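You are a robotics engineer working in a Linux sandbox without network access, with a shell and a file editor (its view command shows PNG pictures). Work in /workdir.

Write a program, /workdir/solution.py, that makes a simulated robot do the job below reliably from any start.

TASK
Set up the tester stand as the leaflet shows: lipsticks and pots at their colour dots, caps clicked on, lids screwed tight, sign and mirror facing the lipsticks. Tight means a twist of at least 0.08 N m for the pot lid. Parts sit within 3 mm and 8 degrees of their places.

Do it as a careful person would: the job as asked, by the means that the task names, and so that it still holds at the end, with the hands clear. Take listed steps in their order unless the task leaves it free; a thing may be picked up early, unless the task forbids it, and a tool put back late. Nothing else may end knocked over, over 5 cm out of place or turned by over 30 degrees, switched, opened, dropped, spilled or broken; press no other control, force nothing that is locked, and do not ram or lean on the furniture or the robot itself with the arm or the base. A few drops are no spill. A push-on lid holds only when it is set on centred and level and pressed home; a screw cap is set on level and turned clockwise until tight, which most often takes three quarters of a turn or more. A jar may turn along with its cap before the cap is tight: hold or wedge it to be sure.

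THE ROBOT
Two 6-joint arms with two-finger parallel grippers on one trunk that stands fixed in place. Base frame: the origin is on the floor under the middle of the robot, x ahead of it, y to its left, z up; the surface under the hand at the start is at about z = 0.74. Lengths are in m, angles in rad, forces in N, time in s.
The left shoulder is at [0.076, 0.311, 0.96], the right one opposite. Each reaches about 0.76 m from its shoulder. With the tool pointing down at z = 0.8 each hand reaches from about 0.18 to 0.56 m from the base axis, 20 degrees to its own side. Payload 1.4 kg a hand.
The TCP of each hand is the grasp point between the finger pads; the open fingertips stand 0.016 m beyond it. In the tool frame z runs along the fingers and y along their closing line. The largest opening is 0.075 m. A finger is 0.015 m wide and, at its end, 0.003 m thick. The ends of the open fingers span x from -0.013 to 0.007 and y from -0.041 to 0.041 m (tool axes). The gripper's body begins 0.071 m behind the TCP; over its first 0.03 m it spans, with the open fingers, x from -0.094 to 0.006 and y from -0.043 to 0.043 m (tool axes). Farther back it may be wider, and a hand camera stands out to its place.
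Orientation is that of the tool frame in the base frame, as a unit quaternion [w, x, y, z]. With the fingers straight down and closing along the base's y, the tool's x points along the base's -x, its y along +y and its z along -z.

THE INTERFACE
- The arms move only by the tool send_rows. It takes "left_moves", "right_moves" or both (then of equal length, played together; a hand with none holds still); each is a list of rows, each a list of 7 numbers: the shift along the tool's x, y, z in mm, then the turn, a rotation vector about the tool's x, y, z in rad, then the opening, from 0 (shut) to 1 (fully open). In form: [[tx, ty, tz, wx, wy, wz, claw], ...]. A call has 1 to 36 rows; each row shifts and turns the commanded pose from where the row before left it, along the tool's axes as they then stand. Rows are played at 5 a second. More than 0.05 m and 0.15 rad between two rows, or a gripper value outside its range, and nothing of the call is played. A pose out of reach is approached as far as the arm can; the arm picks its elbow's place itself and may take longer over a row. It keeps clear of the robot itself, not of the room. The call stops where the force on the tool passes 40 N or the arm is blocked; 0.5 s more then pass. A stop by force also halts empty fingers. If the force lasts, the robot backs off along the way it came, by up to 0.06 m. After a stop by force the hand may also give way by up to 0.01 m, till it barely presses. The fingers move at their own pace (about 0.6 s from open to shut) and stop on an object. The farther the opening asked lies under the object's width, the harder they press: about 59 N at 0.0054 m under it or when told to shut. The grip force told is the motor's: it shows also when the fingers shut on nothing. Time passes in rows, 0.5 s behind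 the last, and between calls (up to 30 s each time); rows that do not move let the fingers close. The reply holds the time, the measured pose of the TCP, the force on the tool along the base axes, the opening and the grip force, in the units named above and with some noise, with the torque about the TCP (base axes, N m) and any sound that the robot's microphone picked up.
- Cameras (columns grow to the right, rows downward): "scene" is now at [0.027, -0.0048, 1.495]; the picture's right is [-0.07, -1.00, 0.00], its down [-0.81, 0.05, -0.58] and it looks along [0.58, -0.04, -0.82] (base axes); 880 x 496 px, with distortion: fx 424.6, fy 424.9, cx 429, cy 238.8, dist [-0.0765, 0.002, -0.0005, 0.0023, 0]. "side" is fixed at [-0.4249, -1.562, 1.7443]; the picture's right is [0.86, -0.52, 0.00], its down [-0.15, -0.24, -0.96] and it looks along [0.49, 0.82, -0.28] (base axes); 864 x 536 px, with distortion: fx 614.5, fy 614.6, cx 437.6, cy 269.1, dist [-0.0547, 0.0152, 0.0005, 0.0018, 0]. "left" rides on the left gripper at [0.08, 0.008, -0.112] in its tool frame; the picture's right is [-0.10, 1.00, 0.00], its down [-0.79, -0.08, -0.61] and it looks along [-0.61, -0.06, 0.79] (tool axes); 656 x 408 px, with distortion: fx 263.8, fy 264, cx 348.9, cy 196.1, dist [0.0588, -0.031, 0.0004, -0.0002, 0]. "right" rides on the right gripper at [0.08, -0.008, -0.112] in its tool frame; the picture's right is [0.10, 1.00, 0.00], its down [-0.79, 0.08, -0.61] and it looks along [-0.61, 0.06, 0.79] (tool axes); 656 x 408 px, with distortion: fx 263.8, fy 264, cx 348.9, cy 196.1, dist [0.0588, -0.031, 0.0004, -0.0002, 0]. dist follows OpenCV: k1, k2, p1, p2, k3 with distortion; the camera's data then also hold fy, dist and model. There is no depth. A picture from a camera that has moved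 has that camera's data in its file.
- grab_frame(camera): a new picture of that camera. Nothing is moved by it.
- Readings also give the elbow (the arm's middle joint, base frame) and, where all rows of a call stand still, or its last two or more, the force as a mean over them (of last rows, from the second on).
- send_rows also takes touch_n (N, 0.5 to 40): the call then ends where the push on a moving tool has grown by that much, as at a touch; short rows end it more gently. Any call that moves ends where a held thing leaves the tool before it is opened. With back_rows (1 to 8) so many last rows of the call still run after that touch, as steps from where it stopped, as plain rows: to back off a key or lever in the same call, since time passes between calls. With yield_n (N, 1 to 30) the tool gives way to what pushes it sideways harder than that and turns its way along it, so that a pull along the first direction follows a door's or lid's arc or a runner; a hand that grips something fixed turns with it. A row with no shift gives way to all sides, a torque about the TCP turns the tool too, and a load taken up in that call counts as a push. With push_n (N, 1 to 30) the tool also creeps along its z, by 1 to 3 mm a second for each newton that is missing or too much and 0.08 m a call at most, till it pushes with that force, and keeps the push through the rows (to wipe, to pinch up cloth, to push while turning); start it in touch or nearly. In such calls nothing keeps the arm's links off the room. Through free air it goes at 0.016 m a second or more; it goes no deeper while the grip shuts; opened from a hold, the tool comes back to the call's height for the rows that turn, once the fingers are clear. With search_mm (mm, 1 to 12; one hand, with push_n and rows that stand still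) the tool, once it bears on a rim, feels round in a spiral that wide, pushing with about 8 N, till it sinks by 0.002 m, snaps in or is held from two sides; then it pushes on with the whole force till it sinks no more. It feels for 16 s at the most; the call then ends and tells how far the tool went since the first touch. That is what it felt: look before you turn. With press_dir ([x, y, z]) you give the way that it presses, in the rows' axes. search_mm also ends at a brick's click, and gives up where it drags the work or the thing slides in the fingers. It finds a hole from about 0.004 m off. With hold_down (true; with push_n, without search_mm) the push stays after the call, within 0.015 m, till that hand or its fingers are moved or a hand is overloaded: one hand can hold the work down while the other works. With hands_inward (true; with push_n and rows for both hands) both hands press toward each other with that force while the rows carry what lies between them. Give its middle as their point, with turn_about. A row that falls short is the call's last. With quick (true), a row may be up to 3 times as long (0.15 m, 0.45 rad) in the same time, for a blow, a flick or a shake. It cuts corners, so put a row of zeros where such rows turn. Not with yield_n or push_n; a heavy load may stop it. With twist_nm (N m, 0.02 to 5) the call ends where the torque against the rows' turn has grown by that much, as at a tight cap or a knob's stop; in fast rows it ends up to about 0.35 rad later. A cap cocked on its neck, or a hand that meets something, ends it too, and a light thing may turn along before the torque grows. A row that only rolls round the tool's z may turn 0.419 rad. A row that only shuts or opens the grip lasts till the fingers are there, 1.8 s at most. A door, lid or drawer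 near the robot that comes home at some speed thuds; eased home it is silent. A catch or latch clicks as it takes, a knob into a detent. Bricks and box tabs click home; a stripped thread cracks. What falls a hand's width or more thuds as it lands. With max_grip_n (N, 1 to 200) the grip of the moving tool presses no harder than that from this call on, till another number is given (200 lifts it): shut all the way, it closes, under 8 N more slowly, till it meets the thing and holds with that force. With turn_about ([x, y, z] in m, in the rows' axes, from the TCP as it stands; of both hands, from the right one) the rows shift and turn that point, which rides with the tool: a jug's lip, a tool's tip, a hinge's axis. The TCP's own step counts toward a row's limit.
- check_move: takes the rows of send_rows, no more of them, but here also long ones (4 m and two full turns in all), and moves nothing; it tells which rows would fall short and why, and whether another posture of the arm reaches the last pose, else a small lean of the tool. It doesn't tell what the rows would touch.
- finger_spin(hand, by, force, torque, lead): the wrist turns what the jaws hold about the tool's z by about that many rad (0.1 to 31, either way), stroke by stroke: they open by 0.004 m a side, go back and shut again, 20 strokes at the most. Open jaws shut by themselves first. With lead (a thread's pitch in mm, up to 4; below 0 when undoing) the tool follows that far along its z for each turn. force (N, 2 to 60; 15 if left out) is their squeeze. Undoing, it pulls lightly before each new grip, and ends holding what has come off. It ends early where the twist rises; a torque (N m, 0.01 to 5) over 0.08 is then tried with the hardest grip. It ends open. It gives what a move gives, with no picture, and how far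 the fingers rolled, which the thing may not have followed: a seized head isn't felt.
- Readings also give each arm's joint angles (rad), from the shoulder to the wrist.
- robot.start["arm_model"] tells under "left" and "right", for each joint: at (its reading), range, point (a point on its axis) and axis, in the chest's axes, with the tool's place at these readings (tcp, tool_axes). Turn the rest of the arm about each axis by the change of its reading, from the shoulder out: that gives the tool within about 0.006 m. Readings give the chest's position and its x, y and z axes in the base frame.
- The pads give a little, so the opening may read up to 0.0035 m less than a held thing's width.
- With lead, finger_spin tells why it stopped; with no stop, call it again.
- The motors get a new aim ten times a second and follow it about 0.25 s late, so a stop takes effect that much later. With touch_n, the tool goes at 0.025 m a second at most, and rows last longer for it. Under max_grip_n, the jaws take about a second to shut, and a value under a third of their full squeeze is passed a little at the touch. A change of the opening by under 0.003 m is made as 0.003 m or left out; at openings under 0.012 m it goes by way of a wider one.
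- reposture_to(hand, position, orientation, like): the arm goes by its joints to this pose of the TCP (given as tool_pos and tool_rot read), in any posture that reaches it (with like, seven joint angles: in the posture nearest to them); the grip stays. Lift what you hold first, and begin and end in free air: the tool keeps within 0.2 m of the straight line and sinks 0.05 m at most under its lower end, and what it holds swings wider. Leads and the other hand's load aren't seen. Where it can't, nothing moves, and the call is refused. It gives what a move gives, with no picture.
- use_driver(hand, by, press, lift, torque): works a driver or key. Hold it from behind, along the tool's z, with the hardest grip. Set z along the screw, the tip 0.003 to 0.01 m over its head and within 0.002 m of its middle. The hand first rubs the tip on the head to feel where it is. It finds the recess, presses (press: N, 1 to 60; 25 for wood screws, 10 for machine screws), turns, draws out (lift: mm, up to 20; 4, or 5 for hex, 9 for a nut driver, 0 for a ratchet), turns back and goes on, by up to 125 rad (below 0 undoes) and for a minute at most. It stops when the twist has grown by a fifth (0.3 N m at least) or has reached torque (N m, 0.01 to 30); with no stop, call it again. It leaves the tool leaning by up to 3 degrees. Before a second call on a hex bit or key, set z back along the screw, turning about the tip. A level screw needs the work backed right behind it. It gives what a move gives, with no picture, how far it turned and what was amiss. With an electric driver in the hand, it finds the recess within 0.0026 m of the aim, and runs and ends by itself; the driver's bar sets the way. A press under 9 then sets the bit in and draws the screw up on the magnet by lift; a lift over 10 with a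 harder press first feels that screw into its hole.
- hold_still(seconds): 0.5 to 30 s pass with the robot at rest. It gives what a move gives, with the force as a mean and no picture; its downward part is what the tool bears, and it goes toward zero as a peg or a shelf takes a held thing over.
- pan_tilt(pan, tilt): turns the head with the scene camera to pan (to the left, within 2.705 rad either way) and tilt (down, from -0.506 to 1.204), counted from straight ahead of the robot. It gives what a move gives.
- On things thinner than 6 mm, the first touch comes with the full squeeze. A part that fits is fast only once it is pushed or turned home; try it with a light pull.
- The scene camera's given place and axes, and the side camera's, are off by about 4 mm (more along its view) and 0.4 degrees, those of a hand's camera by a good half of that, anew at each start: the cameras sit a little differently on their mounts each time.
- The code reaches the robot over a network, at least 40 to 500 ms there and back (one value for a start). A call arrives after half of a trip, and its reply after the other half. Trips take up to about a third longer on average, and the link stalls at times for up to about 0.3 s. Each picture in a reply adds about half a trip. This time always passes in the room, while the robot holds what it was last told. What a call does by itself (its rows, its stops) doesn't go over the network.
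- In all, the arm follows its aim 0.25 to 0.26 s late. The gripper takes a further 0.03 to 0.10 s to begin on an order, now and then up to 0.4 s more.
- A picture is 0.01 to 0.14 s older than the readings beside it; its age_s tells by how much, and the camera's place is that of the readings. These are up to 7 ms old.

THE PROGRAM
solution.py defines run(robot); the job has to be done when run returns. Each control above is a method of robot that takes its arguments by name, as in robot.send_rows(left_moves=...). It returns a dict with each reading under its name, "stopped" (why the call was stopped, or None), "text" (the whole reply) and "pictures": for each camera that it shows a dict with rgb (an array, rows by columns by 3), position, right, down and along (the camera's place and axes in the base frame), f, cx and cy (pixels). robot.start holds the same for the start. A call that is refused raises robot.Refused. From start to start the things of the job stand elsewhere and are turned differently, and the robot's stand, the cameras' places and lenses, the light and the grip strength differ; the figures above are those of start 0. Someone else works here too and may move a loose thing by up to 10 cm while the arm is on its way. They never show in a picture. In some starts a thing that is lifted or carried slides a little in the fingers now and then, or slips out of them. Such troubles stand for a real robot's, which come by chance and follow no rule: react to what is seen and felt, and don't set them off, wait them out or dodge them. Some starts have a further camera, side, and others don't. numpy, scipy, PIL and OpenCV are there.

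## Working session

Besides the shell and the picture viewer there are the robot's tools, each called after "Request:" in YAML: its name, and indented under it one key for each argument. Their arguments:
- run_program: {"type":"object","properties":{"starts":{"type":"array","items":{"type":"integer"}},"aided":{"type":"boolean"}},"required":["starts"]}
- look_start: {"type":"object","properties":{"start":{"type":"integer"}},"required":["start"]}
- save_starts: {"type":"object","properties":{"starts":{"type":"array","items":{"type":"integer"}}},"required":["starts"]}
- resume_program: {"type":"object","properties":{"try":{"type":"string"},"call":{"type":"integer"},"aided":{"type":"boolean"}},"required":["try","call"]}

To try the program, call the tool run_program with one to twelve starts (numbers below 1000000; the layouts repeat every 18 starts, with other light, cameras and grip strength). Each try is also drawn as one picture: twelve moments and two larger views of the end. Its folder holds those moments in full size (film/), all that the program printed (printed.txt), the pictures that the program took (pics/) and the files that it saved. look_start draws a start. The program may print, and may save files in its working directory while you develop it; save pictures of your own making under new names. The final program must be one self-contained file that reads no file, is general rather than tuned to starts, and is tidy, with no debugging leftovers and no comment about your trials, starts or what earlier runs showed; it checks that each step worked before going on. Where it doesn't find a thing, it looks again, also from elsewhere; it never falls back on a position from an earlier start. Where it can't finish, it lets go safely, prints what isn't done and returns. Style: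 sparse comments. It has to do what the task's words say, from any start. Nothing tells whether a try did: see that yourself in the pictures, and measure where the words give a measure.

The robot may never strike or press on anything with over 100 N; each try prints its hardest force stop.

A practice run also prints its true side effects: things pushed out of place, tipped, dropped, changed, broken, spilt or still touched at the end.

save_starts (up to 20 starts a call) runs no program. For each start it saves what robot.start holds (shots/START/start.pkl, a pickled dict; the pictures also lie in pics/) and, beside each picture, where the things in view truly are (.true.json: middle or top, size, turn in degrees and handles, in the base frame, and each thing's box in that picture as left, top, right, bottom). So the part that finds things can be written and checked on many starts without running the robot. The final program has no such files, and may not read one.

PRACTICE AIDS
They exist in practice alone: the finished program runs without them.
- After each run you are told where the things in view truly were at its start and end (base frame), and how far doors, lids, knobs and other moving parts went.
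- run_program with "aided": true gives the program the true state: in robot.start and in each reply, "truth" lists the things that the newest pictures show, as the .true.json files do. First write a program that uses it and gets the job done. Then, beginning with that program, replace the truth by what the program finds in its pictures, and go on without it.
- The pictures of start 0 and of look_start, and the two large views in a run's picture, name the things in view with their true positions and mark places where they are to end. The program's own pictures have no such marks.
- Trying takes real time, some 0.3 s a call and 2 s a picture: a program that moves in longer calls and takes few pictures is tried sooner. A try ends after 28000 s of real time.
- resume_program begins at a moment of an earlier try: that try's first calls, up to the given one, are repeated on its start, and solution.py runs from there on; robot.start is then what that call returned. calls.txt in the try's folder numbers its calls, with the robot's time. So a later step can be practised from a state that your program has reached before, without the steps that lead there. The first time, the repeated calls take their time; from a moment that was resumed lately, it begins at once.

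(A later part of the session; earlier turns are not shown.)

```bash
cd /workdir; cat src/f_space.py src/g_kinds.py src/h_cell.py
```

```text
# ---------------------------------------------------------------- free space

def solid(T, size, cylinder=False):
    """An obstacle that stands on the origin of T."""
    return inv(T @ frame(size[2] / 2 * EZ)), np.array(size) / 2, cylinder


def block(low, high, T=np.eye(4)):
    low, high = np.array(low), np.array(high)
    return solid(T @ frame(np.r_[(low + high)[:2] / 2, low[2]]), high - low)


def distances(points, obstacle):
    back, half, cylinder = obstacle
    p = np.abs(apply(back, points))
    if cylinder:
        p = np.stack([np.hypot(p[..., 0], p[..., 1]), 0 * p[..., 0], p[..., 2]], -1)
    return norm(np.maximum(p - half, 0)) + np.minimum((p - half).max(-1), 0)


def clearance(points, obstacles, enough=0.03):
    low, high = points.min(0), points.max(0)
    middle, radius = (low + high) / 2, norm(high - low) / 2 + enough
    near = [(back, half, cylinder) for back, half, cylinder in obstacles
            if (np.abs(back[:3, :3] @ middle + back[:3, 3]) < half + radius).all()]
    return min([enough] + [distances(points, obstacle).min() for obstacle in near])


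@functools.lru_cache(32)
def hand_points(opening):
    """Points on the surface of the fingers, the gripper's body and the camera, in the tool frame."""
    points = []
    for z in np.array([16, 10, 3, -4, -12, -20, -28, -37, -47, -56]) * MM:
        back, thick = (np.interp(-z, -FINGER[:, 0], FINGER[:, i]) for i in (1, 2))
        for x in np.linspace(back, FINGER_FRONT, int((FINGER_FRONT - back) / 0.011) + 2):
            points += [(x, side * (opening / 2 + y), z) for side in (-1, 1) for y in (0, thick)]
    points += itertools.product(np.linspace(-0.094, 0.006, 8), np.linspace(-0.046, 0.046, 8), (-0.06,))
    points += itertools.product(np.linspace(-0.096, 0.008, 6), (-0.05, 0, 0.05), (-0.075, -0.095))
    points += itertools.product((-0.096, -0.07, -0.015), (-0.025, 0, 0.025), (-0.115, -0.15))
    points += itertools.product((0.07, 0.087, 0.104), (-0.02, 0, 0.02), (-0.104, -0.136))
    points += [(x, 0, -0.118) for x in (0.01, 0.03, 0.05)]
    return np.array(points)


def wrist_points(arm, q):
    """Points on the wrist's motors, which do not roll with the tool."""
    points = itertools.product((-0.135, -0.1, -0.044, -0.015), (-0.028, 0.028), (-0.138, -0.195))
    return apply(arm.model(np.r_[q[:5], 0], 0), np.array(list(points)))


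ROBOT_PLATE = block((-0.2, -0.44, 0.83), (0.17, 0.44, 0.9))


# ---------------------------------------------------------------- the parts and their places

class Kind:
    """A sort of part. Holds are pairs of height and width in mm; only the first serves to seat it."""

    def __init__(self, name, shape, hand, holds, squeeze, lean, clue=None, tilts=(0,), count=1):
        self.name, self.shape, self.hand, self.holds, self.squeeze = name, shape, hand, holds, squeeze
        self.lean, self.clue, self.tilts, self.count = lean, clue, tilts, count
        self.least_score = 0.14 if isinstance(shape, Plate) else 0.3


POTS = [Kind(shade + " pot", pot(shade), "right", [(23, 35.6), (34, 29)], 30, 30, ("white", [0.042], shade))
        for shade in ("green", "yellow", "blue")]
LIDS = Kind("lid", LID, "right", [(10, 34.6)], 20, 0, ("gold", [0.016], None), count=3)
SWAB_CUP = Kind("swab cup", CUP, "right", [(36, 32.8), (26, 32.8), (44, 32.8), (13, 32.8)], 30, 30, ("copper", [0.027], None),
                (0, 50, 90))
LIPSTICKS = [Kind(shade + " lipstick", lipstick(shade), "left", [(23, 18.6), (15, 18.6), (39, 14.6)], 20, 30,
                  ("gold", [0.013, 0.042], shade), (0, 30, 60, 90))
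             for shade in ("red", "orange", "pink", "purple", "brown")]
CAPS = Kind("cap", CAP, "left", [(28, 20), (20, 20), (35, 20)], 14, 20, ("clear", [0.017, 0.049], None), (0, 90, 180), 5)
THE_MIRROR = Kind("mirror", MIRROR, "right", [], 8, 30)
THE_SIGN = Kind("sign", SIGN, "left", [], 8, 30)
KINDS = [THE_MIRROR, THE_SIGN, *POTS, SWAB_CUP, LIDS, *(LIPSTICKS[i] for i in (0, 2, 3, 1, 4)), CAPS]
# what is fixed on the mats, in their own frames: the plates' holders and the lipsticks' hoops
HOLDERS = {THE_SIGN: (0, (0, 0.089, 0.006)), THE_MIRROR: (1, (0.044, 0.089, 0.006))}
HOOPS = np.array([(25, -36, 6), (-25, -36, 6), (75, -96, 6), (0, -96, 6), (-75, -96, 6)]) * MM


class Seat:
    """A place in the stand's frame, with the height at which a part's foot first meets it."""

    def __init__(self, kind, x, y, floor, rim, beneath=None):
        self.kind, self.beneath = kind, beneath
        self.T, self.depth = frame(np.array([x, y, floor]) * MM), (rim - floor) * MM

    def reach(self, grasp):
        """How deep the part goes in before the fingers have to let go."""
        return self.depth if self.beneath else min(self.depth, grasp.height - 9 * MM)


HOLE_FLOOR, SLOT_FLOOR = 10, 20
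POT_SEATS = [Seat(kind, x, POCKET_Y, DECK, POCKET_TOP) for kind, x in zip(POTS, POCKETS)]
LIPSTICK_SEATS = [Seat(kind, x, HOLE_Y, HOLE_FLOOR, STEP_TOP) for kind, x in zip(LIPSTICKS, HOLES)]
STEPS = [POT_SEATS,
         [Seat(LIDS, x, POCKET_Y, DECK + 28.6, DECK + 35.6, seat) for x, seat in zip(POCKETS, POT_SEATS)],
         [Seat(SWAB_CUP, RING, POCKET_Y, DECK, POCKET_TOP)],
         LIPSTICK_SEATS,
         [Seat(CAPS, x, HOLE_Y, HOLE_FLOOR + 30, HOLE_FLOOR + 68, seat) for x, seat in zip(HOLES, LIPSTICK_SEATS)],
         [Seat(THE_MIRROR, 86, SLOT_Y, SLOT_FLOOR, RAIL_TOP)],
         [Seat(THE_SIGN, -48, SLOT_Y, SLOT_FLOOR, RAIL_TOP)]]
SPARE_SLOT = Seat(THE_MIRROR, -20, SLOT_Y, SLOT_FLOOR, RAIL_TOP)


class Part:
    def __init__(self, kind, T):
        self.kind, self.shape, self.T, self.seat = kind, kind.shape, T, None

    def middle(self):
        return apply(self.T, self.shape.middle)

    def seen_at(self, T, score):
        if score > self.kind.least_score:
            self.T = T
        return score > self.kind.least_score

    def solid(self):
        return solid(self.T, np.maximum(self.shape.size, (0, 0.01, 0)), self.shape.round)

    def hide(self, view):
        view.hide(apply(self.T, self.shape.hull), 1)


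class Table:
    """What is known of the things on the table."""

    def __init__(self, view, stand):
        self.stand, self.parts = stand, []
        self.mats = find_mats(view)
        bins = [find_fixture(view, BIN, apply(mat, np.array([x, -0.035, 0])), 0.008)[0]
                for mat, x in zip(self.mats, (-0.241, 0.241))]
        self.leaflet = find_fixture(view, LEAFLET, (self.mats[0] + self.mats[1])[:2, 3] / 2 + (0.24, 0), 0.07,
                                    np.radians(30), (-0.08, -0.04, 0, 0.04, 0.08))[0]
        self.fixed = [ROBOT_PLATE, block((-0.21, 0, 0), (0.21, 0.1, 0.3), self.leaflet)]
        self.fixed += [solid(T, BIN.size + (0.004, 0.004, 0.004)) for T in bins]
        self.fixed += [solid(self.mats[0] @ frame(at), (0.029, 0.029, 0.008), True) for at in HOOPS]
        self.fixed += [solid(self.holder(kind), (0.8 * kind.shape.size[0], 0.02, 0.012)) for kind in HOLDERS]

    def place_stand(self, T):
        T = flattened(T)
        for part in self.parts:
            if part.seat:
                part.T = T @ inv(self.stand) @ part.T
        self.stand = T

    def obstacles(self, *without):
        boxes = [block(low, high, self.stand) for low, high in STAND_OUTLINE]
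        return self.fixed + boxes + [part.solid() for part in self.parts if part not in without]

    def loose(self, kind):
        return [part for part in self.parts if part.kind is kind and part.seat in (None, SPARE_SLOT)]

    def sitter(self, seat):
        return next((part for part in self.parts if part.seat is seat), None)

    def holder(self, kind):
        mat, at = HOLDERS[kind]
        return self.mats[mat] @ frame(at)

    def identify(self, views, kinds):
        """Finds the loose parts of these kinds anew."""
        views = [view.copy() for view in views]
        self.parts = [part for part in self.parts if part.seat or part.kind not in kinds]
        for part, view in itertools.product(self.parts, views):
            if part.seat or part.kind is THE_MIRROR:
                part.hide(view)
        for kind in kinds:
            wanted = kind.count - sum(part.kind is kind for part in self.parts)
            if kind is CAPS:
                for view in views:
                    for at in HOOPS:
                        view.hide(apply(self.mats[0], round_edge(at / MM + 7 * EZ, 14, 1, 12)[:, :3]), 1)
                    view.hide(apply(self.stand, STAND.hull), 1)
                    view.hide(apply(self.leaflet, LEAFLET.hull), 1)
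                    for part in self.parts:
                        part.hide(view)
            if not wanted:
                continue
            if kind in HOLDERS:
                found = [find_plate(kind.shape, views, self.holder(kind), 0.009)]
            else:
                found = [search(kind.shape, views, self.mats, xy, kind.tilts)
                         for xy in likely_spots(views, kind.clue, self.obstacles(), 3 * wanted + 1)]
            for score, T in sorted(found, key=lambda pair: -pair[0]):
                if wanted and score > kind.least_score and clearance(apply(T, kind.shape.middle[None]), self.obstacles()) > 0.002:
                    wanted -= 1
                    self.parts.append(Part(kind, T))
                    print("found", kind.name, round(score, 2), self.parts[-1].middle(), T[:3, 2].round(2))
                    for view in views if kind is not THE_SIGN else ():
                        self.parts[-1].hide(view)

    def unhidden(self, view, part):
        """The view without what stands before the part."""
        view, eye = view.copy(), view.T[:3, 3]
        for other in self.parts:
            if other is not part and 0.03 < norm(other.middle() - eye) < norm(part.middle() - eye):
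                other.hide(view)
        return view

    def spot(self, part, view):
        """Finds the part anew near where it was; tells whether it is there."""
        views, R = [self.unhidden(view, part)], part.T[:3, :3]
        if part.kind in HOLDERS:
            score, T = find_plate(part.shape, views, part.T, 0.012)
            print("spot plate", round(score, 2), (T - part.T)[:3, 3])
        else:
            tilt = np.degrees(np.arccos(np.clip(R[2, 2], -1, 1)))
            leaning = bool(abs(wrap(tilt, 90)) > 7)
            tilt = tilt if leaning else round(tilt / 90) * 90
            angles = np.array([heading(R[:, 2] if tilt % 180 else R[:, 0]), np.radians(tilt)])
            centre = part.middle()
            for step in (0.003, 0.002, 0.001):
                score, centre, angles, _ = climb(part.shape, views, self.mats, centre, angles, step, leaning)
            other = search(part.shape, views, self.mats, centre[:2], part.kind.tilts)
            print("spot", part.kind.name, round(score, 2), round(other[0], 2), (centre - part.middle()) * 1e3)
            score, T = other if other[0] > score + 0.1 else (score, posed(part.shape, centre, attitude(*angles)))
        return part.seen_at(T, score / 0.9)

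    def sharpen(self, part, view):
        """Fits the part's edges; tells whether it is still there."""
        view = self.unhidden(view, part)
        lean = 0.05 if abs(wrap(np.arccos(np.clip(part.T[2, 2], -1, 1)), np.pi / 2)) > 0.1 else 0.008
        T, score = fit_shape(part.shape, view, part.T, np.eye(3), (0.004, 0.004, 0.001), (lean, lean, 0.1))
        print("sharpen", round(score, 2), (apply(T, part.shape.middle) - part.middle()) * 1e3)
        return part.seen_at(T, score / 0.7)
# ---------------------------------------------------------------- moving and looking

SAFE = TABLE + 0.135
LOOSE = (0.05, 0.05, 0.05, 0.2, 0.2, 0.2)
# azimuth from the arm's own direction, tilt, roll (degrees), distance, place along the stand
SIGHTS = ((0, 10, 0, 0.16, 0), (0, 10, 55, 0.13, 0.05), (25, 25, -40, 0.13, -0.05), (-25, 25, -70, 0.13, 0.04),
          (0, 35, 20, 0.17, -0.03))
# place ahead of the mat's middle and outward from it, azimuth
SURVEY = ((-0.24, 0, 0), (-0.1, 0.04, 25), (-0.08, -0.08, -20), (0.02, -0.07, 20), (0.03, 0.06, -25))


class Cell:
    """The robot, moving over the table and looking at it."""

    def __init__(self, robot):
        self.robot = robot
        self.arms = {name: Arm(robot, name) for name in ("left", "right")}
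        self.active, self.table, self.head = None, None, np.eye(4)
        self.stands, self.sightings = [], {arm: [] for arm in self.arms.values()}
        self.surveys = {arm: itertools.count() for arm in self.arms.values()}

    def outline(self, arm):
        points = hand_points(arm.opening)
        return np.vstack([points, apply(arm.hold, arm.held.shape.hull)]) if arm.held else points

    def raised(self, arm, T, height):
        """Joints for T lifted until hand and load are this high."""
        for _ in range(2):
            q = arm.nearest(shifted(T, max(0, height - apply(T, self.outline(arm))[:, 2].min()) * EZ))
            T = arm.model(q, 0)
        return q

    def route(self, arm, T):
        """Joint targets for the lowest way to T that passes well over everything."""
        goal = arm.nearest(T)
        obstacles, points = self.table.obstacles(arm.held) if self.table else [], self.outline(arm)
        options = []
        for height in TABLE + np.array([0.06, 0.085, 0.11, 0.135, 0.17] if self.table else [0.17]):
            up, over = self.raised(arm, arm.pose(), height), self.raised(arm, T, height)
            count = int(np.abs(over - up).max() / 0.25) + 1
            across = [self.raised(arm, arm.model(up + (over - up) * i / count, 0), height) for i in range(1, count)]
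            way = [up, *across, over]
            gap = min(clearance(apply(arm.model(a + (b - a) * t, 0), points), obstacles, 0.018)
                      for a, b in zip(way, way[1:]) for t in (0, 0.25, 0.5, 0.75, 1))
            options.append((gap, way))
            if gap >= 0.018:
                break
        path = [arm.q]
        for q in max(options, key=lambda option: option[0])[1] + [goal]:
            if np.abs(q - path[-1]).max() > 0.012:
                path.append(q)
        return path[1:-1] + [goal]

    def travel(self, arm, T):
        if self.active not in (None, arm):
            self.park(self.active)
        self.active = arm
        if arm.calls > 8:
            arm.anchor()
        stopped = arm.drive(self.route(arm, T), FAST)
        if stopped:
            raise Setback("the arm was stopped on its way: " + stopped)

    def park(self, arm):
        self.active = arm
        self.travel(arm, frame((0.24, -0.52 * arm.side, 0.97), pointing(-0.8 * arm.side, 0.1)))
        self.active = None

    def overview(self):
        if self.active:
            self.park(self.active)
        view = View(self.robot.grab_frame(camera="scene")["pictures"]["scene"])
        view.T = self.head @ view.T
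        return view

    def locate_stand(self):
        for pan, tilt in ((-0.08, 1.0), (0.1, 1.1), (-0.25, 0.9)):
            if pan != -0.08 or not self.table:
                self.robot.pan_tilt(pan=pan, tilt=tilt)
            view = self.overview()
            T = find_stand(view)
            if T is None:
                continue
            if not self.table:
                self.head = flattened(T) @ inv(T)
                view.T = self.head @ view.T
                self.table = Table(view, flattened(T))
            self.table.place_stand(T)
            return view
        raise Setback("the stand is not to be seen")

    def facing(self, arm, target, azimuth=0.0, tilt=0.0, roll=0.0, distance=0.13):
        """A reachable pose from which the hand camera sees the target clear of the fingers."""
        radial = heading(target - arm.base)
        for more in np.radians(np.arange(0, 50, 5)):
            R = pointing(radial + azimuth, tilt + more, roll)
            T = frame(target - R[:, 2] * distance, R)
            T = shifted(T, max(0, SAFE - apply(T, self.outline(arm))[:, 2].min()) * EZ)
            if arm.joints(T) is not None and clearance(apply(T, self.outline(arm)), self.table.obstacles()) > 0.015:
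                return T
        return None

    def sight_fingers(self, arm):
        self.travel(arm, frame((0.3, -0.25 * arm.side, 0.93), pointing(0, -0.15)))
        view = arm.look()
        seen, H, share = fit_fingers(view)
        if share > 0.6:
            self.sightings[arm].append(sighting(None, view, seen, H, (2e-4, 2e-4, 2e-4, 5e-3, 5e-3, 5e-3)))

    def sight_stand(self, arm, sights):
        """Looks at the stand from several sides and calibrates the arm on it."""
        stand, sightings, seen_count = self.table.stand, self.sightings[arm], 0
        self.stands.append(stand)
        for azimuth, tilt, roll, distance, along in sights:
            T = self.facing(arm, apply(stand, np.array([along, 0, 0.03])), *np.radians((azimuth, tilt, roll)), distance)
            if T is None:
                continue
            self.travel(arm, T)
            view = arm.look()
            for slide in (24, 55) if len(sightings) > 2 else (55,):
                seen, H, share = fit_stand(view, stand, LOOSE, slide)
                if share > 0.6:
                    sightings.append(sighting(len(self.stands) - 1, view, seen, H, (3e-4,) * 3 + (1e-3,) * 3))
                    misfit = calibrate(arm, sightings, self.stands)
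                    print(arm.name, round(share, 2), (untwist(inv(stand) @ seen) * 1e3).round(1), misfit.round(0))
                    seen_count += misfit[-1] < 15
                    break
        return seen_count

    def survey(self, arm, kinds, views, places=()):
        """Looks over the arm's side of the table, each time from elsewhere, and finds these kinds of parts anew."""
        mat, views, count = self.table.mats[arm.side > 0], list(views), next(self.surveys[arm])
        sights = [(mat[:3, 3] + (ahead, -outward * arm.side, 0.01), azimuth) for ahead, outward, azimuth in SURVEY]
        sights += [(np.r_[place[:2], TABLE + 0.01], azimuth) for place in places for azimuth in (-20, 20)]
        arm.opening = OPEN
        for k, (target, azimuth) in enumerate(sights):
            roll = (0, 0.8, -0.8)[count % 3] * (-1) ** k
            T = self.facing(arm, target, np.radians(azimuth) * arm.side, roll=roll, distance=0.15)
            if T is not None:
                self.travel(arm, T)
                views.append(arm.look())
        keep_views(views)
        self.table.identify(views, kinds)

    def see_stand(self, view):
        """The stand's pose in this view's own terms."""
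        view = view.copy()
        for part in self.table.parts:
            if (part.T[:3, 3] - view.T[:3, 3]) @ view.T[:3, 2] > 0.02:
                part.hide(view)
        for slide in (0, 12):
            T, _, share = fit_stand(view, self.table.stand, (0.004, 0.004, 0.002, 0.005, 0.005, 0.02), slide)
            if share > 0.55:
                print("stand", round(share, 2), (untwist(inv(self.table.stand) @ T) * 1e3).round(1))
                self.table.place_stand(T)
                return T
        raise Setback("the stand is not where it was")
```

```bash
cd /workdir; cat src/i_plan.py src/j_stand.py src/k_hand.py
```

```text
# ---------------------------------------------------------------- choosing grasps

SPINS = np.radians(np.arange(0, 360, 10))


class Grasp:
    """The tool's pose on a part when it closes (G), and once the pads have turned the part square to them."""

    def __init__(self, height, width, R, cost=0.0, skew=np.zeros(3), depth=6, aside=0.0):
        lower = max(depth * -R[2, 2] + 6 * abs(R[2, 0]) - 6, 0)
        self.pad = (height + lower) * MM * EZ + aside * EX
        self.square = frame(self.pad - R[:, 2] * (16 - depth) * MM, R)
        self.G = frame(self.pad, rot(skew)) @ frame(-self.pad) @ self.square
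        self.height, self.width, self.cost, self.skew = height * MM, width * MM, cost, norm(skew)
        self.opening = round(self.width + 0.014 + 0.02 * self.skew, 3)
        self.key = (height, width, *R[2].round(2))


def side_grasps(kind, holds, leans):
    for (height, width), lean in itertools.product(holds, np.radians(leans)):
        for spin in SPINS[::9] if 35 < width < 36 else SPINS:
            yield height, width, rot(spin * EZ) @ pointing(0, lean), 0.1 * kind.holds.index((height, width))


def cramped_grasps(kind, R):
    """Grasps on a lying part that are shallow or askew, and those from end to end."""
    leans = [*range(-140, -39, 10), *range(40, 141, 10)]
    ends = [(kind.shape.size[2] / MM / 2, kind.shape.size[2] / MM, rot(spin * EZ) @ rot(np.pi / 2 * EY) @ rot(roll * EZ), 0.3)
            for spin in SPINS for roll in (np.pi / 2, -np.pi / 2)] if kind is CAPS else []
    for height, width, axes, cost in [*side_grasps(kind, kind.holds, leans), *ends]:
        if R[2] @ axes[:, 2] < -0.54 and abs(R[2] @ axes[:, 1]) < 0.4:
            for skew, depth in itertools.product((0, -0.2, 0.2) + (-0.45, 0.45) * bool(width < 40), (6, 3.5)):
                yield height, width, axes, cost + 1.5 * abs(skew) + 0.1 * (6 - depth), R[2] * skew, depth


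def plate_grasps(kind):
    """A plate is pinched near enough to one end for the camera to see it; at a slant if an upright hand falls short."""
    for lean, spin, slant in itertools.product(np.radians(range(-10, 11, 5)), (0, np.pi), np.radians(range(-32, 33, 2))):
        aside = -np.cos(spin) * max(kind.shape.size[0] / 2 - 0.055, 0)
        yield 87, 4, rot(spin * EZ) @ pointing(0, lean), 4 * abs(slant) + 2 * abs(lean), slant * EX, 6, aside


def way_out(T):
    return unit(EZ - T[:3, 2])


def awkwardness(arm, T):
    """What a pose costs for its lean, its roll and its nearness to the joints' ends; None if out of reach."""
    q = arm.joints(T) if T[2, 2] < -0.54 else None
    if q is None or arm.joints(shifted(T, 0.018 * EZ)) is None:
        return None
    margin = min((q - Q_LOW).min(), (Q_HIGH - q).min())
    return (np.arccos(min(-T[2, 2], 1)) + 0.15 * abs(q[5]) + 0.1 * abs(q[4] - np.pi / 2) + 4 * max(0.08 - margin, 0)
            + max(1.05 - q[2], 0))


class Planner:
    """Finds a grasp that works where a part lies and where it is to go."""

    def __init__(self, table, arm, part):
        self.table, self.arm, self.part, self.kind = table, arm, part, part.kind
        self.obstacles = table.obstacles(part)

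    def tightness(self, T, opening, obstacles):
        """What a pose and the way to it cost for want of room; None if the hand does not fit."""
        points = apply(T, hand_points(opening))
        over = points[:, 2] - level(self.table.mats, points)
        if over.min() < 1.5 * MM or over[hand_points(opening)[:, 2] < -0.02].min() < 6 * MM:
            return None
        gap = 0.009
        for back in (0, 0.012, 0.028, 0.05):
            gap = min(gap, clearance(points + way_out(T) * back, obstacles, 0.009))
            if gap < 2 * MM:
                return None
        if clearance(wrist_points(self.arm, self.arm.joints(T)), obstacles) < 0.012:
            return None
        return 14000 * (0.009 - gap) ** 2

    def landing(self, grasp, goals, obstacles):
        """The cost and the pose of the best of the goals for a part held in this way."""
        options = [(awkwardness(self.arm, goal @ grasp.square), goal) for goal in goals]
        best = None
        for cost, goal in sorted((pair for pair in options if pair[0] is not None), key=lambda pair: pair[0])[:14]:
            if best and best[0] < cost + 0.05:
                break
            tight = self.tightness(goal @ grasp.square, round(grasp.width + 0.009, 3), obstacles)
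            if tight is not None and (not best or cost + tight < best[0]):
                best = cost + tight, goal
        return best

    def transfer(self, T, ways, goals, obstacles):
        """The cheapest of cost, grasp and goal for the part at T; goals gives the poses to try for a grasp."""
        grasps = [Grasp(*way) for way in ways if T[2, :3] @ way[2][:, 2] < -0.54]
        options = [(awkwardness(self.arm, T @ grasp.G), grasp) for grasp in grasps]
        options = sorted(((cost + grasp.cost, grasp) for cost, grasp in options if cost is not None), key=lambda pair: pair[0])
        best, landings = None, {}
        for cost, grasp in options:
            key = grasp.key, self.kind in HOLDERS and grasp.square[1, 1] > 0
            if best and best[0] < cost + min(landing[0] for landing in landings.values() if landing) + 0.05:
                break
            if landings.get(key, True) is None:
                continue
            tight = self.tightness(T @ grasp.G, grasp.opening, self.obstacles)
            if tight is None or tight > 0.3:
                narrow = self.tightness(T @ grasp.G, round(grasp.opening - 0.006, 3), self.obstacles)
                if narrow is not None and (tight is None or narrow + 0.2 < tight):
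                    tight, grasp.opening = narrow + 0.2, round(grasp.opening - 0.006, 3)
            if tight is None:
                continue
            if key not in landings:
                landings[key] = self.landing(grasp, goals(grasp), obstacles)
            if landings[key] and (not best or cost + tight + landings[key][0] < best[0]):
                best = cost + tight + landings[key][0], grasp
        landing = best and self.landing(best[1], goals(best[1]), obstacles)
        return landing and (*best, landing[1])

    def to_seat(self, seat):
        kind = self.kind
        spins = [0] if kind in HOLDERS else SPINS[::2] if kind.shape.round else SPINS[::9]
        ways = plate_grasps(kind) if kind in HOLDERS else side_grasps(kind, kind.holds[:1], range(-kind.lean, kind.lean + 1, 5))
        beneath = seat.beneath and self.table.sitter(seat.beneath)

        def goals(grasp):
            return [self.table.stand @ seat.T @ upright(0, 0, seat.depth - seat.reach(grasp), spin) for spin in spins]

        return self.transfer(self.part.T, ways, goals, self.table.obstacles(self.part, beneath))

    def free_spots(self):
        spots = [np.array([x, -self.arm.side * y, TABLE]) for x in (0.35, 0.31, 0.39, 0.27) for y in (0.25, 0.3, 0.2, 0.35)]
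        obstacles = self.obstacles + [solid(mat, MAT.size) for mat in self.table.mats]
        return sorted(spots, key=lambda p: -round(clearance(p[None] + 0.005 * EZ, obstacles, 0.09), 2))[:2]

    def to_upright(self, T):
        goals = [upright(*p, spin) for p in self.free_spots() for spin in SPINS[::2]]
        leans = range(-20, 46, 5) if T[2, 2] > 0.9 else range(-50, 56, 5)
        return self.transfer(T, side_grasps(self.kind, self.kind.holds, leans), lambda grasp: goals, self.obstacles)

    def to_lying(self):
        """Lays the part down so that it can be stood up with the next grasp."""
        shape, spot = self.kind.shape, self.free_spots()[0]
        radial = heading(spot - self.arm.base)
        leans = [*range(-130, -49, 10), *range(50, 131, 10)]
        plain = list(side_grasps(self.kind, self.kind.holds, leans))
        for ways in plain, list(cramped_grasps(self.kind, self.part.T[:3, :3])):
            for bearing in radial + np.radians((180, 0, 120, -120, 60, -60)):
                R = attitude(bearing, np.pi / 2)
                T = posed(shape, spot + shape.height(R) * EZ, R)
                found = self.transfer(self.part.T, ways, lambda grasp: [T @ upright(0, 0, 0, -heading(grasp.square[:3, 2]))],
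                                      self.obstacles)
                if found and self.to_upright(T):
                    return found
        return None

    def plan(self, seat):
        """The next move of the part toward its seat: cost, grasp, goal, and whether that is the seat."""
        found = self.to_seat(seat)
        if found:
            return *found, True
        if self.kind not in HOLDERS:
            found = self.to_upright(self.part.T)
            if self.part.T[2, 2] < 0.9 and (not found or found[0] > 2.6):
                found = self.to_lying() or found
        return found and (found[0] + 1, *found[1:], False)
# ---------------------------------------------------------------- bringing the stand near

STAND_RIM = box_edge(-140, 140, -75, 75, 16, 1, 24, 12)[:, :3]


def work_place(table):
    """Where both arms reach every seat from above: near the robot, with the lipsticks in front."""
    obstacles = [solid(mat, MAT.size + 0.02 * EZ) for mat in table.mats] + [part.solid() for part in table.parts]
    places = [upright(x, y, TABLE, -np.pi / 2) for x in (0.335, 0.32) for y in (-0.05, -0.03, -0.07, -0.01, 0.01)]
    return max(places, key=lambda T: clearance(apply(T, STAND_RIM), obstacles, 0.022))


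def stand_grips():
    """Cost, tool pose in the stand's frame, opening and width of the grips across the pockets' walls."""
    for tilt in np.radians((0, 10, 20, 30)):
        ways = [(0, -2, 0, azimuth, 0.046, 0.0264) for azimuth in (np.pi / 2, -np.pi / 2)]
        ways += [(0.3, x, 2, azimuth, 0.058, 0.0462) for azimuth in (0, np.pi) for x in POCKETS[1:]]
        for cost, x, y, azimuth, opening, width in ways:
            R = pointing(azimuth, tilt)
            yield cost + tilt, frame(np.array([x, POCKET_Y + y, DECK + 4]) * MM - R[:, 2] * 0.015, R), opening, width


def stand_paths(start, goal):
    """Cost and poses of ways to the goal, or to a part of the turn toward it."""
    yaw, shift = heading(start[:3, 0]), (goal - start)[:2, 3]
    turn = wrap(heading(goal[:3, 0]) - yaw)
    for turn in {turn, turn - np.sign(turn) * 2 * np.pi if abs(turn) > 2.6 else turn}:
        for share, late, aside, back in itertools.product((1, 0.75, 0.5), (0.2, 0.5, 0.75), (0, 0.6), (0, 0.04)):
            yield 2 * (1 - share) * abs(turn) + back, [
                upright(*start[:2, 3] + shift * np.clip([t / (0.4 + late / 2), (t - aside) / (1 - aside)], 0, 1)
                        - (back * np.sin(np.pi * t ** 2), 0), TABLE, yaw + share * turn * np.clip((t - late) / (1 - late), 0, 1))
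                for t in np.linspace(0, 1, 11)]


def plan_shift(table, arm, goal):
    obstacles = table.fixed + [part.solid() for part in table.parts]
    mats = [solid(shifted(mat, 0.012 * EZ), MAT.size) for mat in table.mats]
    paths = [(cost + sum(20 * (0.02 - clearance(apply(T, STAND_RIM), obstacles, 0.02))
                         + 5 * (0.005 - clearance(apply(T, STAND_RIM), mats, 0.005)) for T in path[1:]), path)
             for cost, path in stand_paths(table.stand, goal)]
    best = None
    for cost, path in sorted(paths, key=lambda pair: pair[0]):
        for awkward, grip, opening, width in stand_grips():
            if best and best[0] <= cost + awkward:
                continue
            if all(arm.joints(shifted(T @ grip, z * EZ)) is not None for T in path for z in (0, 0.03)):
                gap = min(clearance(apply(T @ grip, hand_points(opening)), obstacles, 0.02) for T in path[::2])
                if gap > 0.006 and (not best or cost + awkward + 50 * (0.02 - gap) < best[0]):
                    best = cost + awkward + 50 * (0.02 - gap), arm, path, grip, opening, width
    return best


# ---------------------------------------------------------------- picking up and setting down

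class Hands(Cell):
    def descend(self, arm, depth, step=SLOW):
        if depth > 0:
            arm.line(shifted(arm.pose(), -depth * EZ), step)

    def release(self, arm, opening):
        """Takes the strain off the arm, opens the fingers and draws them back."""
        arm.relax()
        arm.held = None
        arm.grip(opening)
        T = arm.pose()
        for back in (0.04, 0.028, 0.015):
            if arm.joints(shifted(T, way_out(T) * back)) is not None:
                return arm.line(shifted(T, way_out(T) * back))

    def see_hold(self, arm):
        """Looks how the part sits in the fingers, in which it may have slid; returns the view."""
        part, view = arm.held, arm.look()
        if part.kind in HOLDERS:
            part.T = view.tool @ arm.hold
            return view
        fall = unit(view.tool[2, :3] * (-1, 0, -1))
        slid, aside = np.array(list(itertools.product(range(-6, 26), range(-3, 4)))).T * MM
        middles = apply(arm.hold, part.shape.middle) + slid[:, None] * fall + aside[:, None] * np.cross(fall, EY)
        now, before = (part.shape.score([v], (v.tool @ arm.hold)[:3, :3], apply(v.tool, middles)) - 12 * np.abs(aside)
                       for v in (view, arm.last_seen or view))
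        best = now.argmax()
        gain = now[best] - now[slid == 0].max() - max(before[best] - before[slid == 0].max(), -0.02)
        if abs(slid[best]) > 3.5 * MM and gain > (0.14 if part.kind is CAPS else 0.06):
            print("SLID", slid[best], aside[best], now[best], now[slid == 0].max(), before[best], before[slid == 0].max())
            arm.hold = arm.grasped = shifted(arm.hold, slid[best] * fall)
        if part.kind is not CAPS or not arm.last_seen:
            T, score = fit_shape(part.shape, view, view.tool @ arm.grasped, view.tool[:3, :3] @ arm.level,
                                 (0.004, 0.0003, 0.001), (0.004, 0.015, 0.004))
            print("hold", round(score, 2), (untwist(inv(view.tool) @ T @ inv(arm.hold)) * 1e3).round(1))
            arm.hold = inv(view.tool) @ T
        arm.last_seen, part.T = view, view.tool @ arm.hold
        return view

    def see_plate(self, arm):
        """Fits the outline of the held plate, which the camera sees edge on against the table."""
        view = arm.look()
        T, pinch = view.tool @ arm.grasped, frame(inv(arm.grasped)[:3, 3])
        edges, paints = arm.held.shape.outline(apply(inv(T), view.T[:3, 3]))
        edges = edges[(paints >= 0) & view.sees(apply(T, edges[:, :3]))]
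        edges = np.c_[edges[:, :3] - pinch[:3, 3], edges[:, 3:6], -edges[:, 6:]]
        seen, _, share = fit_edges([(view, edges)], T @ pinch, T @ pinch, firmness((0.001, 0.0005, 0.002, 0.015, 0.04, 0.015)),
                                   (10, 8, 5, 3, 2, 1.5))
        print("plate", round(share, 2), (untwist(inv(T @ pinch) @ seen) * 1e3).round(1))
        arm.hold = inv(view.tool) @ seen @ inv(pinch)

    def take(self, arm, part, seat, plan):
        """Grasps and lifts the part; returns the plan as it stands after a close look."""
        arm.opening = OPEN
        T, before = part.T @ plan[1].G, part.T
        height = TABLE + (0.125 if part.kind in HOLDERS else 0.088)
        self.travel(arm, arm.model(self.raised(arm, shifted(T, way_out(T) * 0.02), height), 0))
        if not self.table.spot(part, arm.look()):
            raise Setback("the %s is not where it was" % part.kind.name)
        moved = untwist(inv(before) @ part.T)
        if norm(moved[:3]) > 0.003 or norm(moved[3:]) > 0.08 or arm.joints(part.T @ plan[1].G) is None:
            plan = Planner(self.table, arm, part).plan(seat)
            if not plan:
                raise Setback("the %s is out of reach" % part.kind.name)
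        grasp = plan[1]
        print("take", part.kind.name, round(plan[0], 2), plan[3], "lean", np.degrees(np.arctan2(-grasp.square[2, 0], -grasp.square[2, 2])).round(), "skew", grasp.skew, grasp.opening, grasp.height)
        arm.opening = grasp.opening
        T = part.T @ grasp.G
        self.travel(arm, shifted(T, way_out(T) * 0.045))
        for back in (0.02, 0, 0.018, 0):
            if arm.line(shifted(part.T @ grasp.G, way_out(T) * back), learn=back > 0):
                raise Setback("the hand was stopped near the " + part.kind.name)
            if not self.table.sharpen(part, arm.look()):
                raise Setback("the %s is not where it was" % part.kind.name)
            miss = untwist(inv(arm.pose()) @ part.T @ grasp.G)
            if not back: print("miss", (miss * 1e3).round(1))
            if norm(miss[:3]) < 3 * MM:
                break
        width = arm.grip(0, part.kind.squeeze)
        miss = untwist(inv(arm.pose()) @ part.T @ grasp.G)
        if part.kind in HOLDERS:
            print("pinch", width, arm.reply[arm.name + "_gripper_force"])
            for _ in range(2):
                arm.line(shifted(T, 0.032 * EZ - 0.03 * T[:3, 2] * (1, 1, 0)), CREEP)
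                print("drawn", (arm.pose() - T)[:3, 3], arm.width, arm.force)
                if arm.pose()[2, 3] > T[2, 3] + 0.018:
                    break
            width = arm.grip(0)
        print("width", width, arm.reply[arm.name + "_gripper_force"])
        if not max(grasp.width - 0.0045, 0.0015) < width < grasp.width + 0.002:
            self.release(arm, grasp.opening)
            raise Setback("the grip missed the " + part.kind.name)
        part.seat, arm.held, arm.hold = None, part, twist(miss * (1, 0, 1, 0, 1, 0)) @ inv(grasp.square)
        up = unit(arm.pose()[2, :3] * (1, 0, 1))
        arm.grasped, arm.level, arm.last_seen = arm.hold, np.c_[np.cross(EY, up), EY, up], None
        self.see_hold(arm)
        arm.line(shifted(arm.pose(), 0.018 * EZ), learn=True)
        return plan

    def holds_on(self, arm):
        return arm.held and arm.grip(0, arm.held.kind.squeeze) > 0.002

    def put_aside(self, arm):
        """Empties the hand; a part that it still holds is set down at a free spot, level as it is."""
        if self.holds_on(arm):
            part, R = arm.held, (arm.pose() @ arm.hold)[:3, :3]
            R = min((rot(np.cross(way, EZ)) @ R for way in (*R.T, *-R.T) if way[2] > 0.5), key=lambda level: norm(rotvec(level @ R.T)))
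            spot = Planner(self.table, arm, part).free_spots()[0]
            goals = [posed(part.shape, spot + part.shape.height(R) * EZ, rot(spin * EZ) @ R) for spin in SPINS]
            self.set_down(arm, min(goals, key=lambda goal: awkwardness(arm, goal @ inv(arm.hold)) or 9))
        arm.held = None

    def set_down(self, arm, goal):
        part = arm.held
        self.travel(arm, shifted(goal, 0.018 * EZ) @ inv(arm.hold))
        self.see_hold(arm)
        arm.line(shifted(goal, -1.5 * MM * EZ) @ inv(arm.hold))
        print("down", (untwist(inv(goal) @ arm.pose() @ arm.hold) * 1e3).round(1))
        self.release(arm, round(arm.width + 0.013, 3))
        part.T = goal
```

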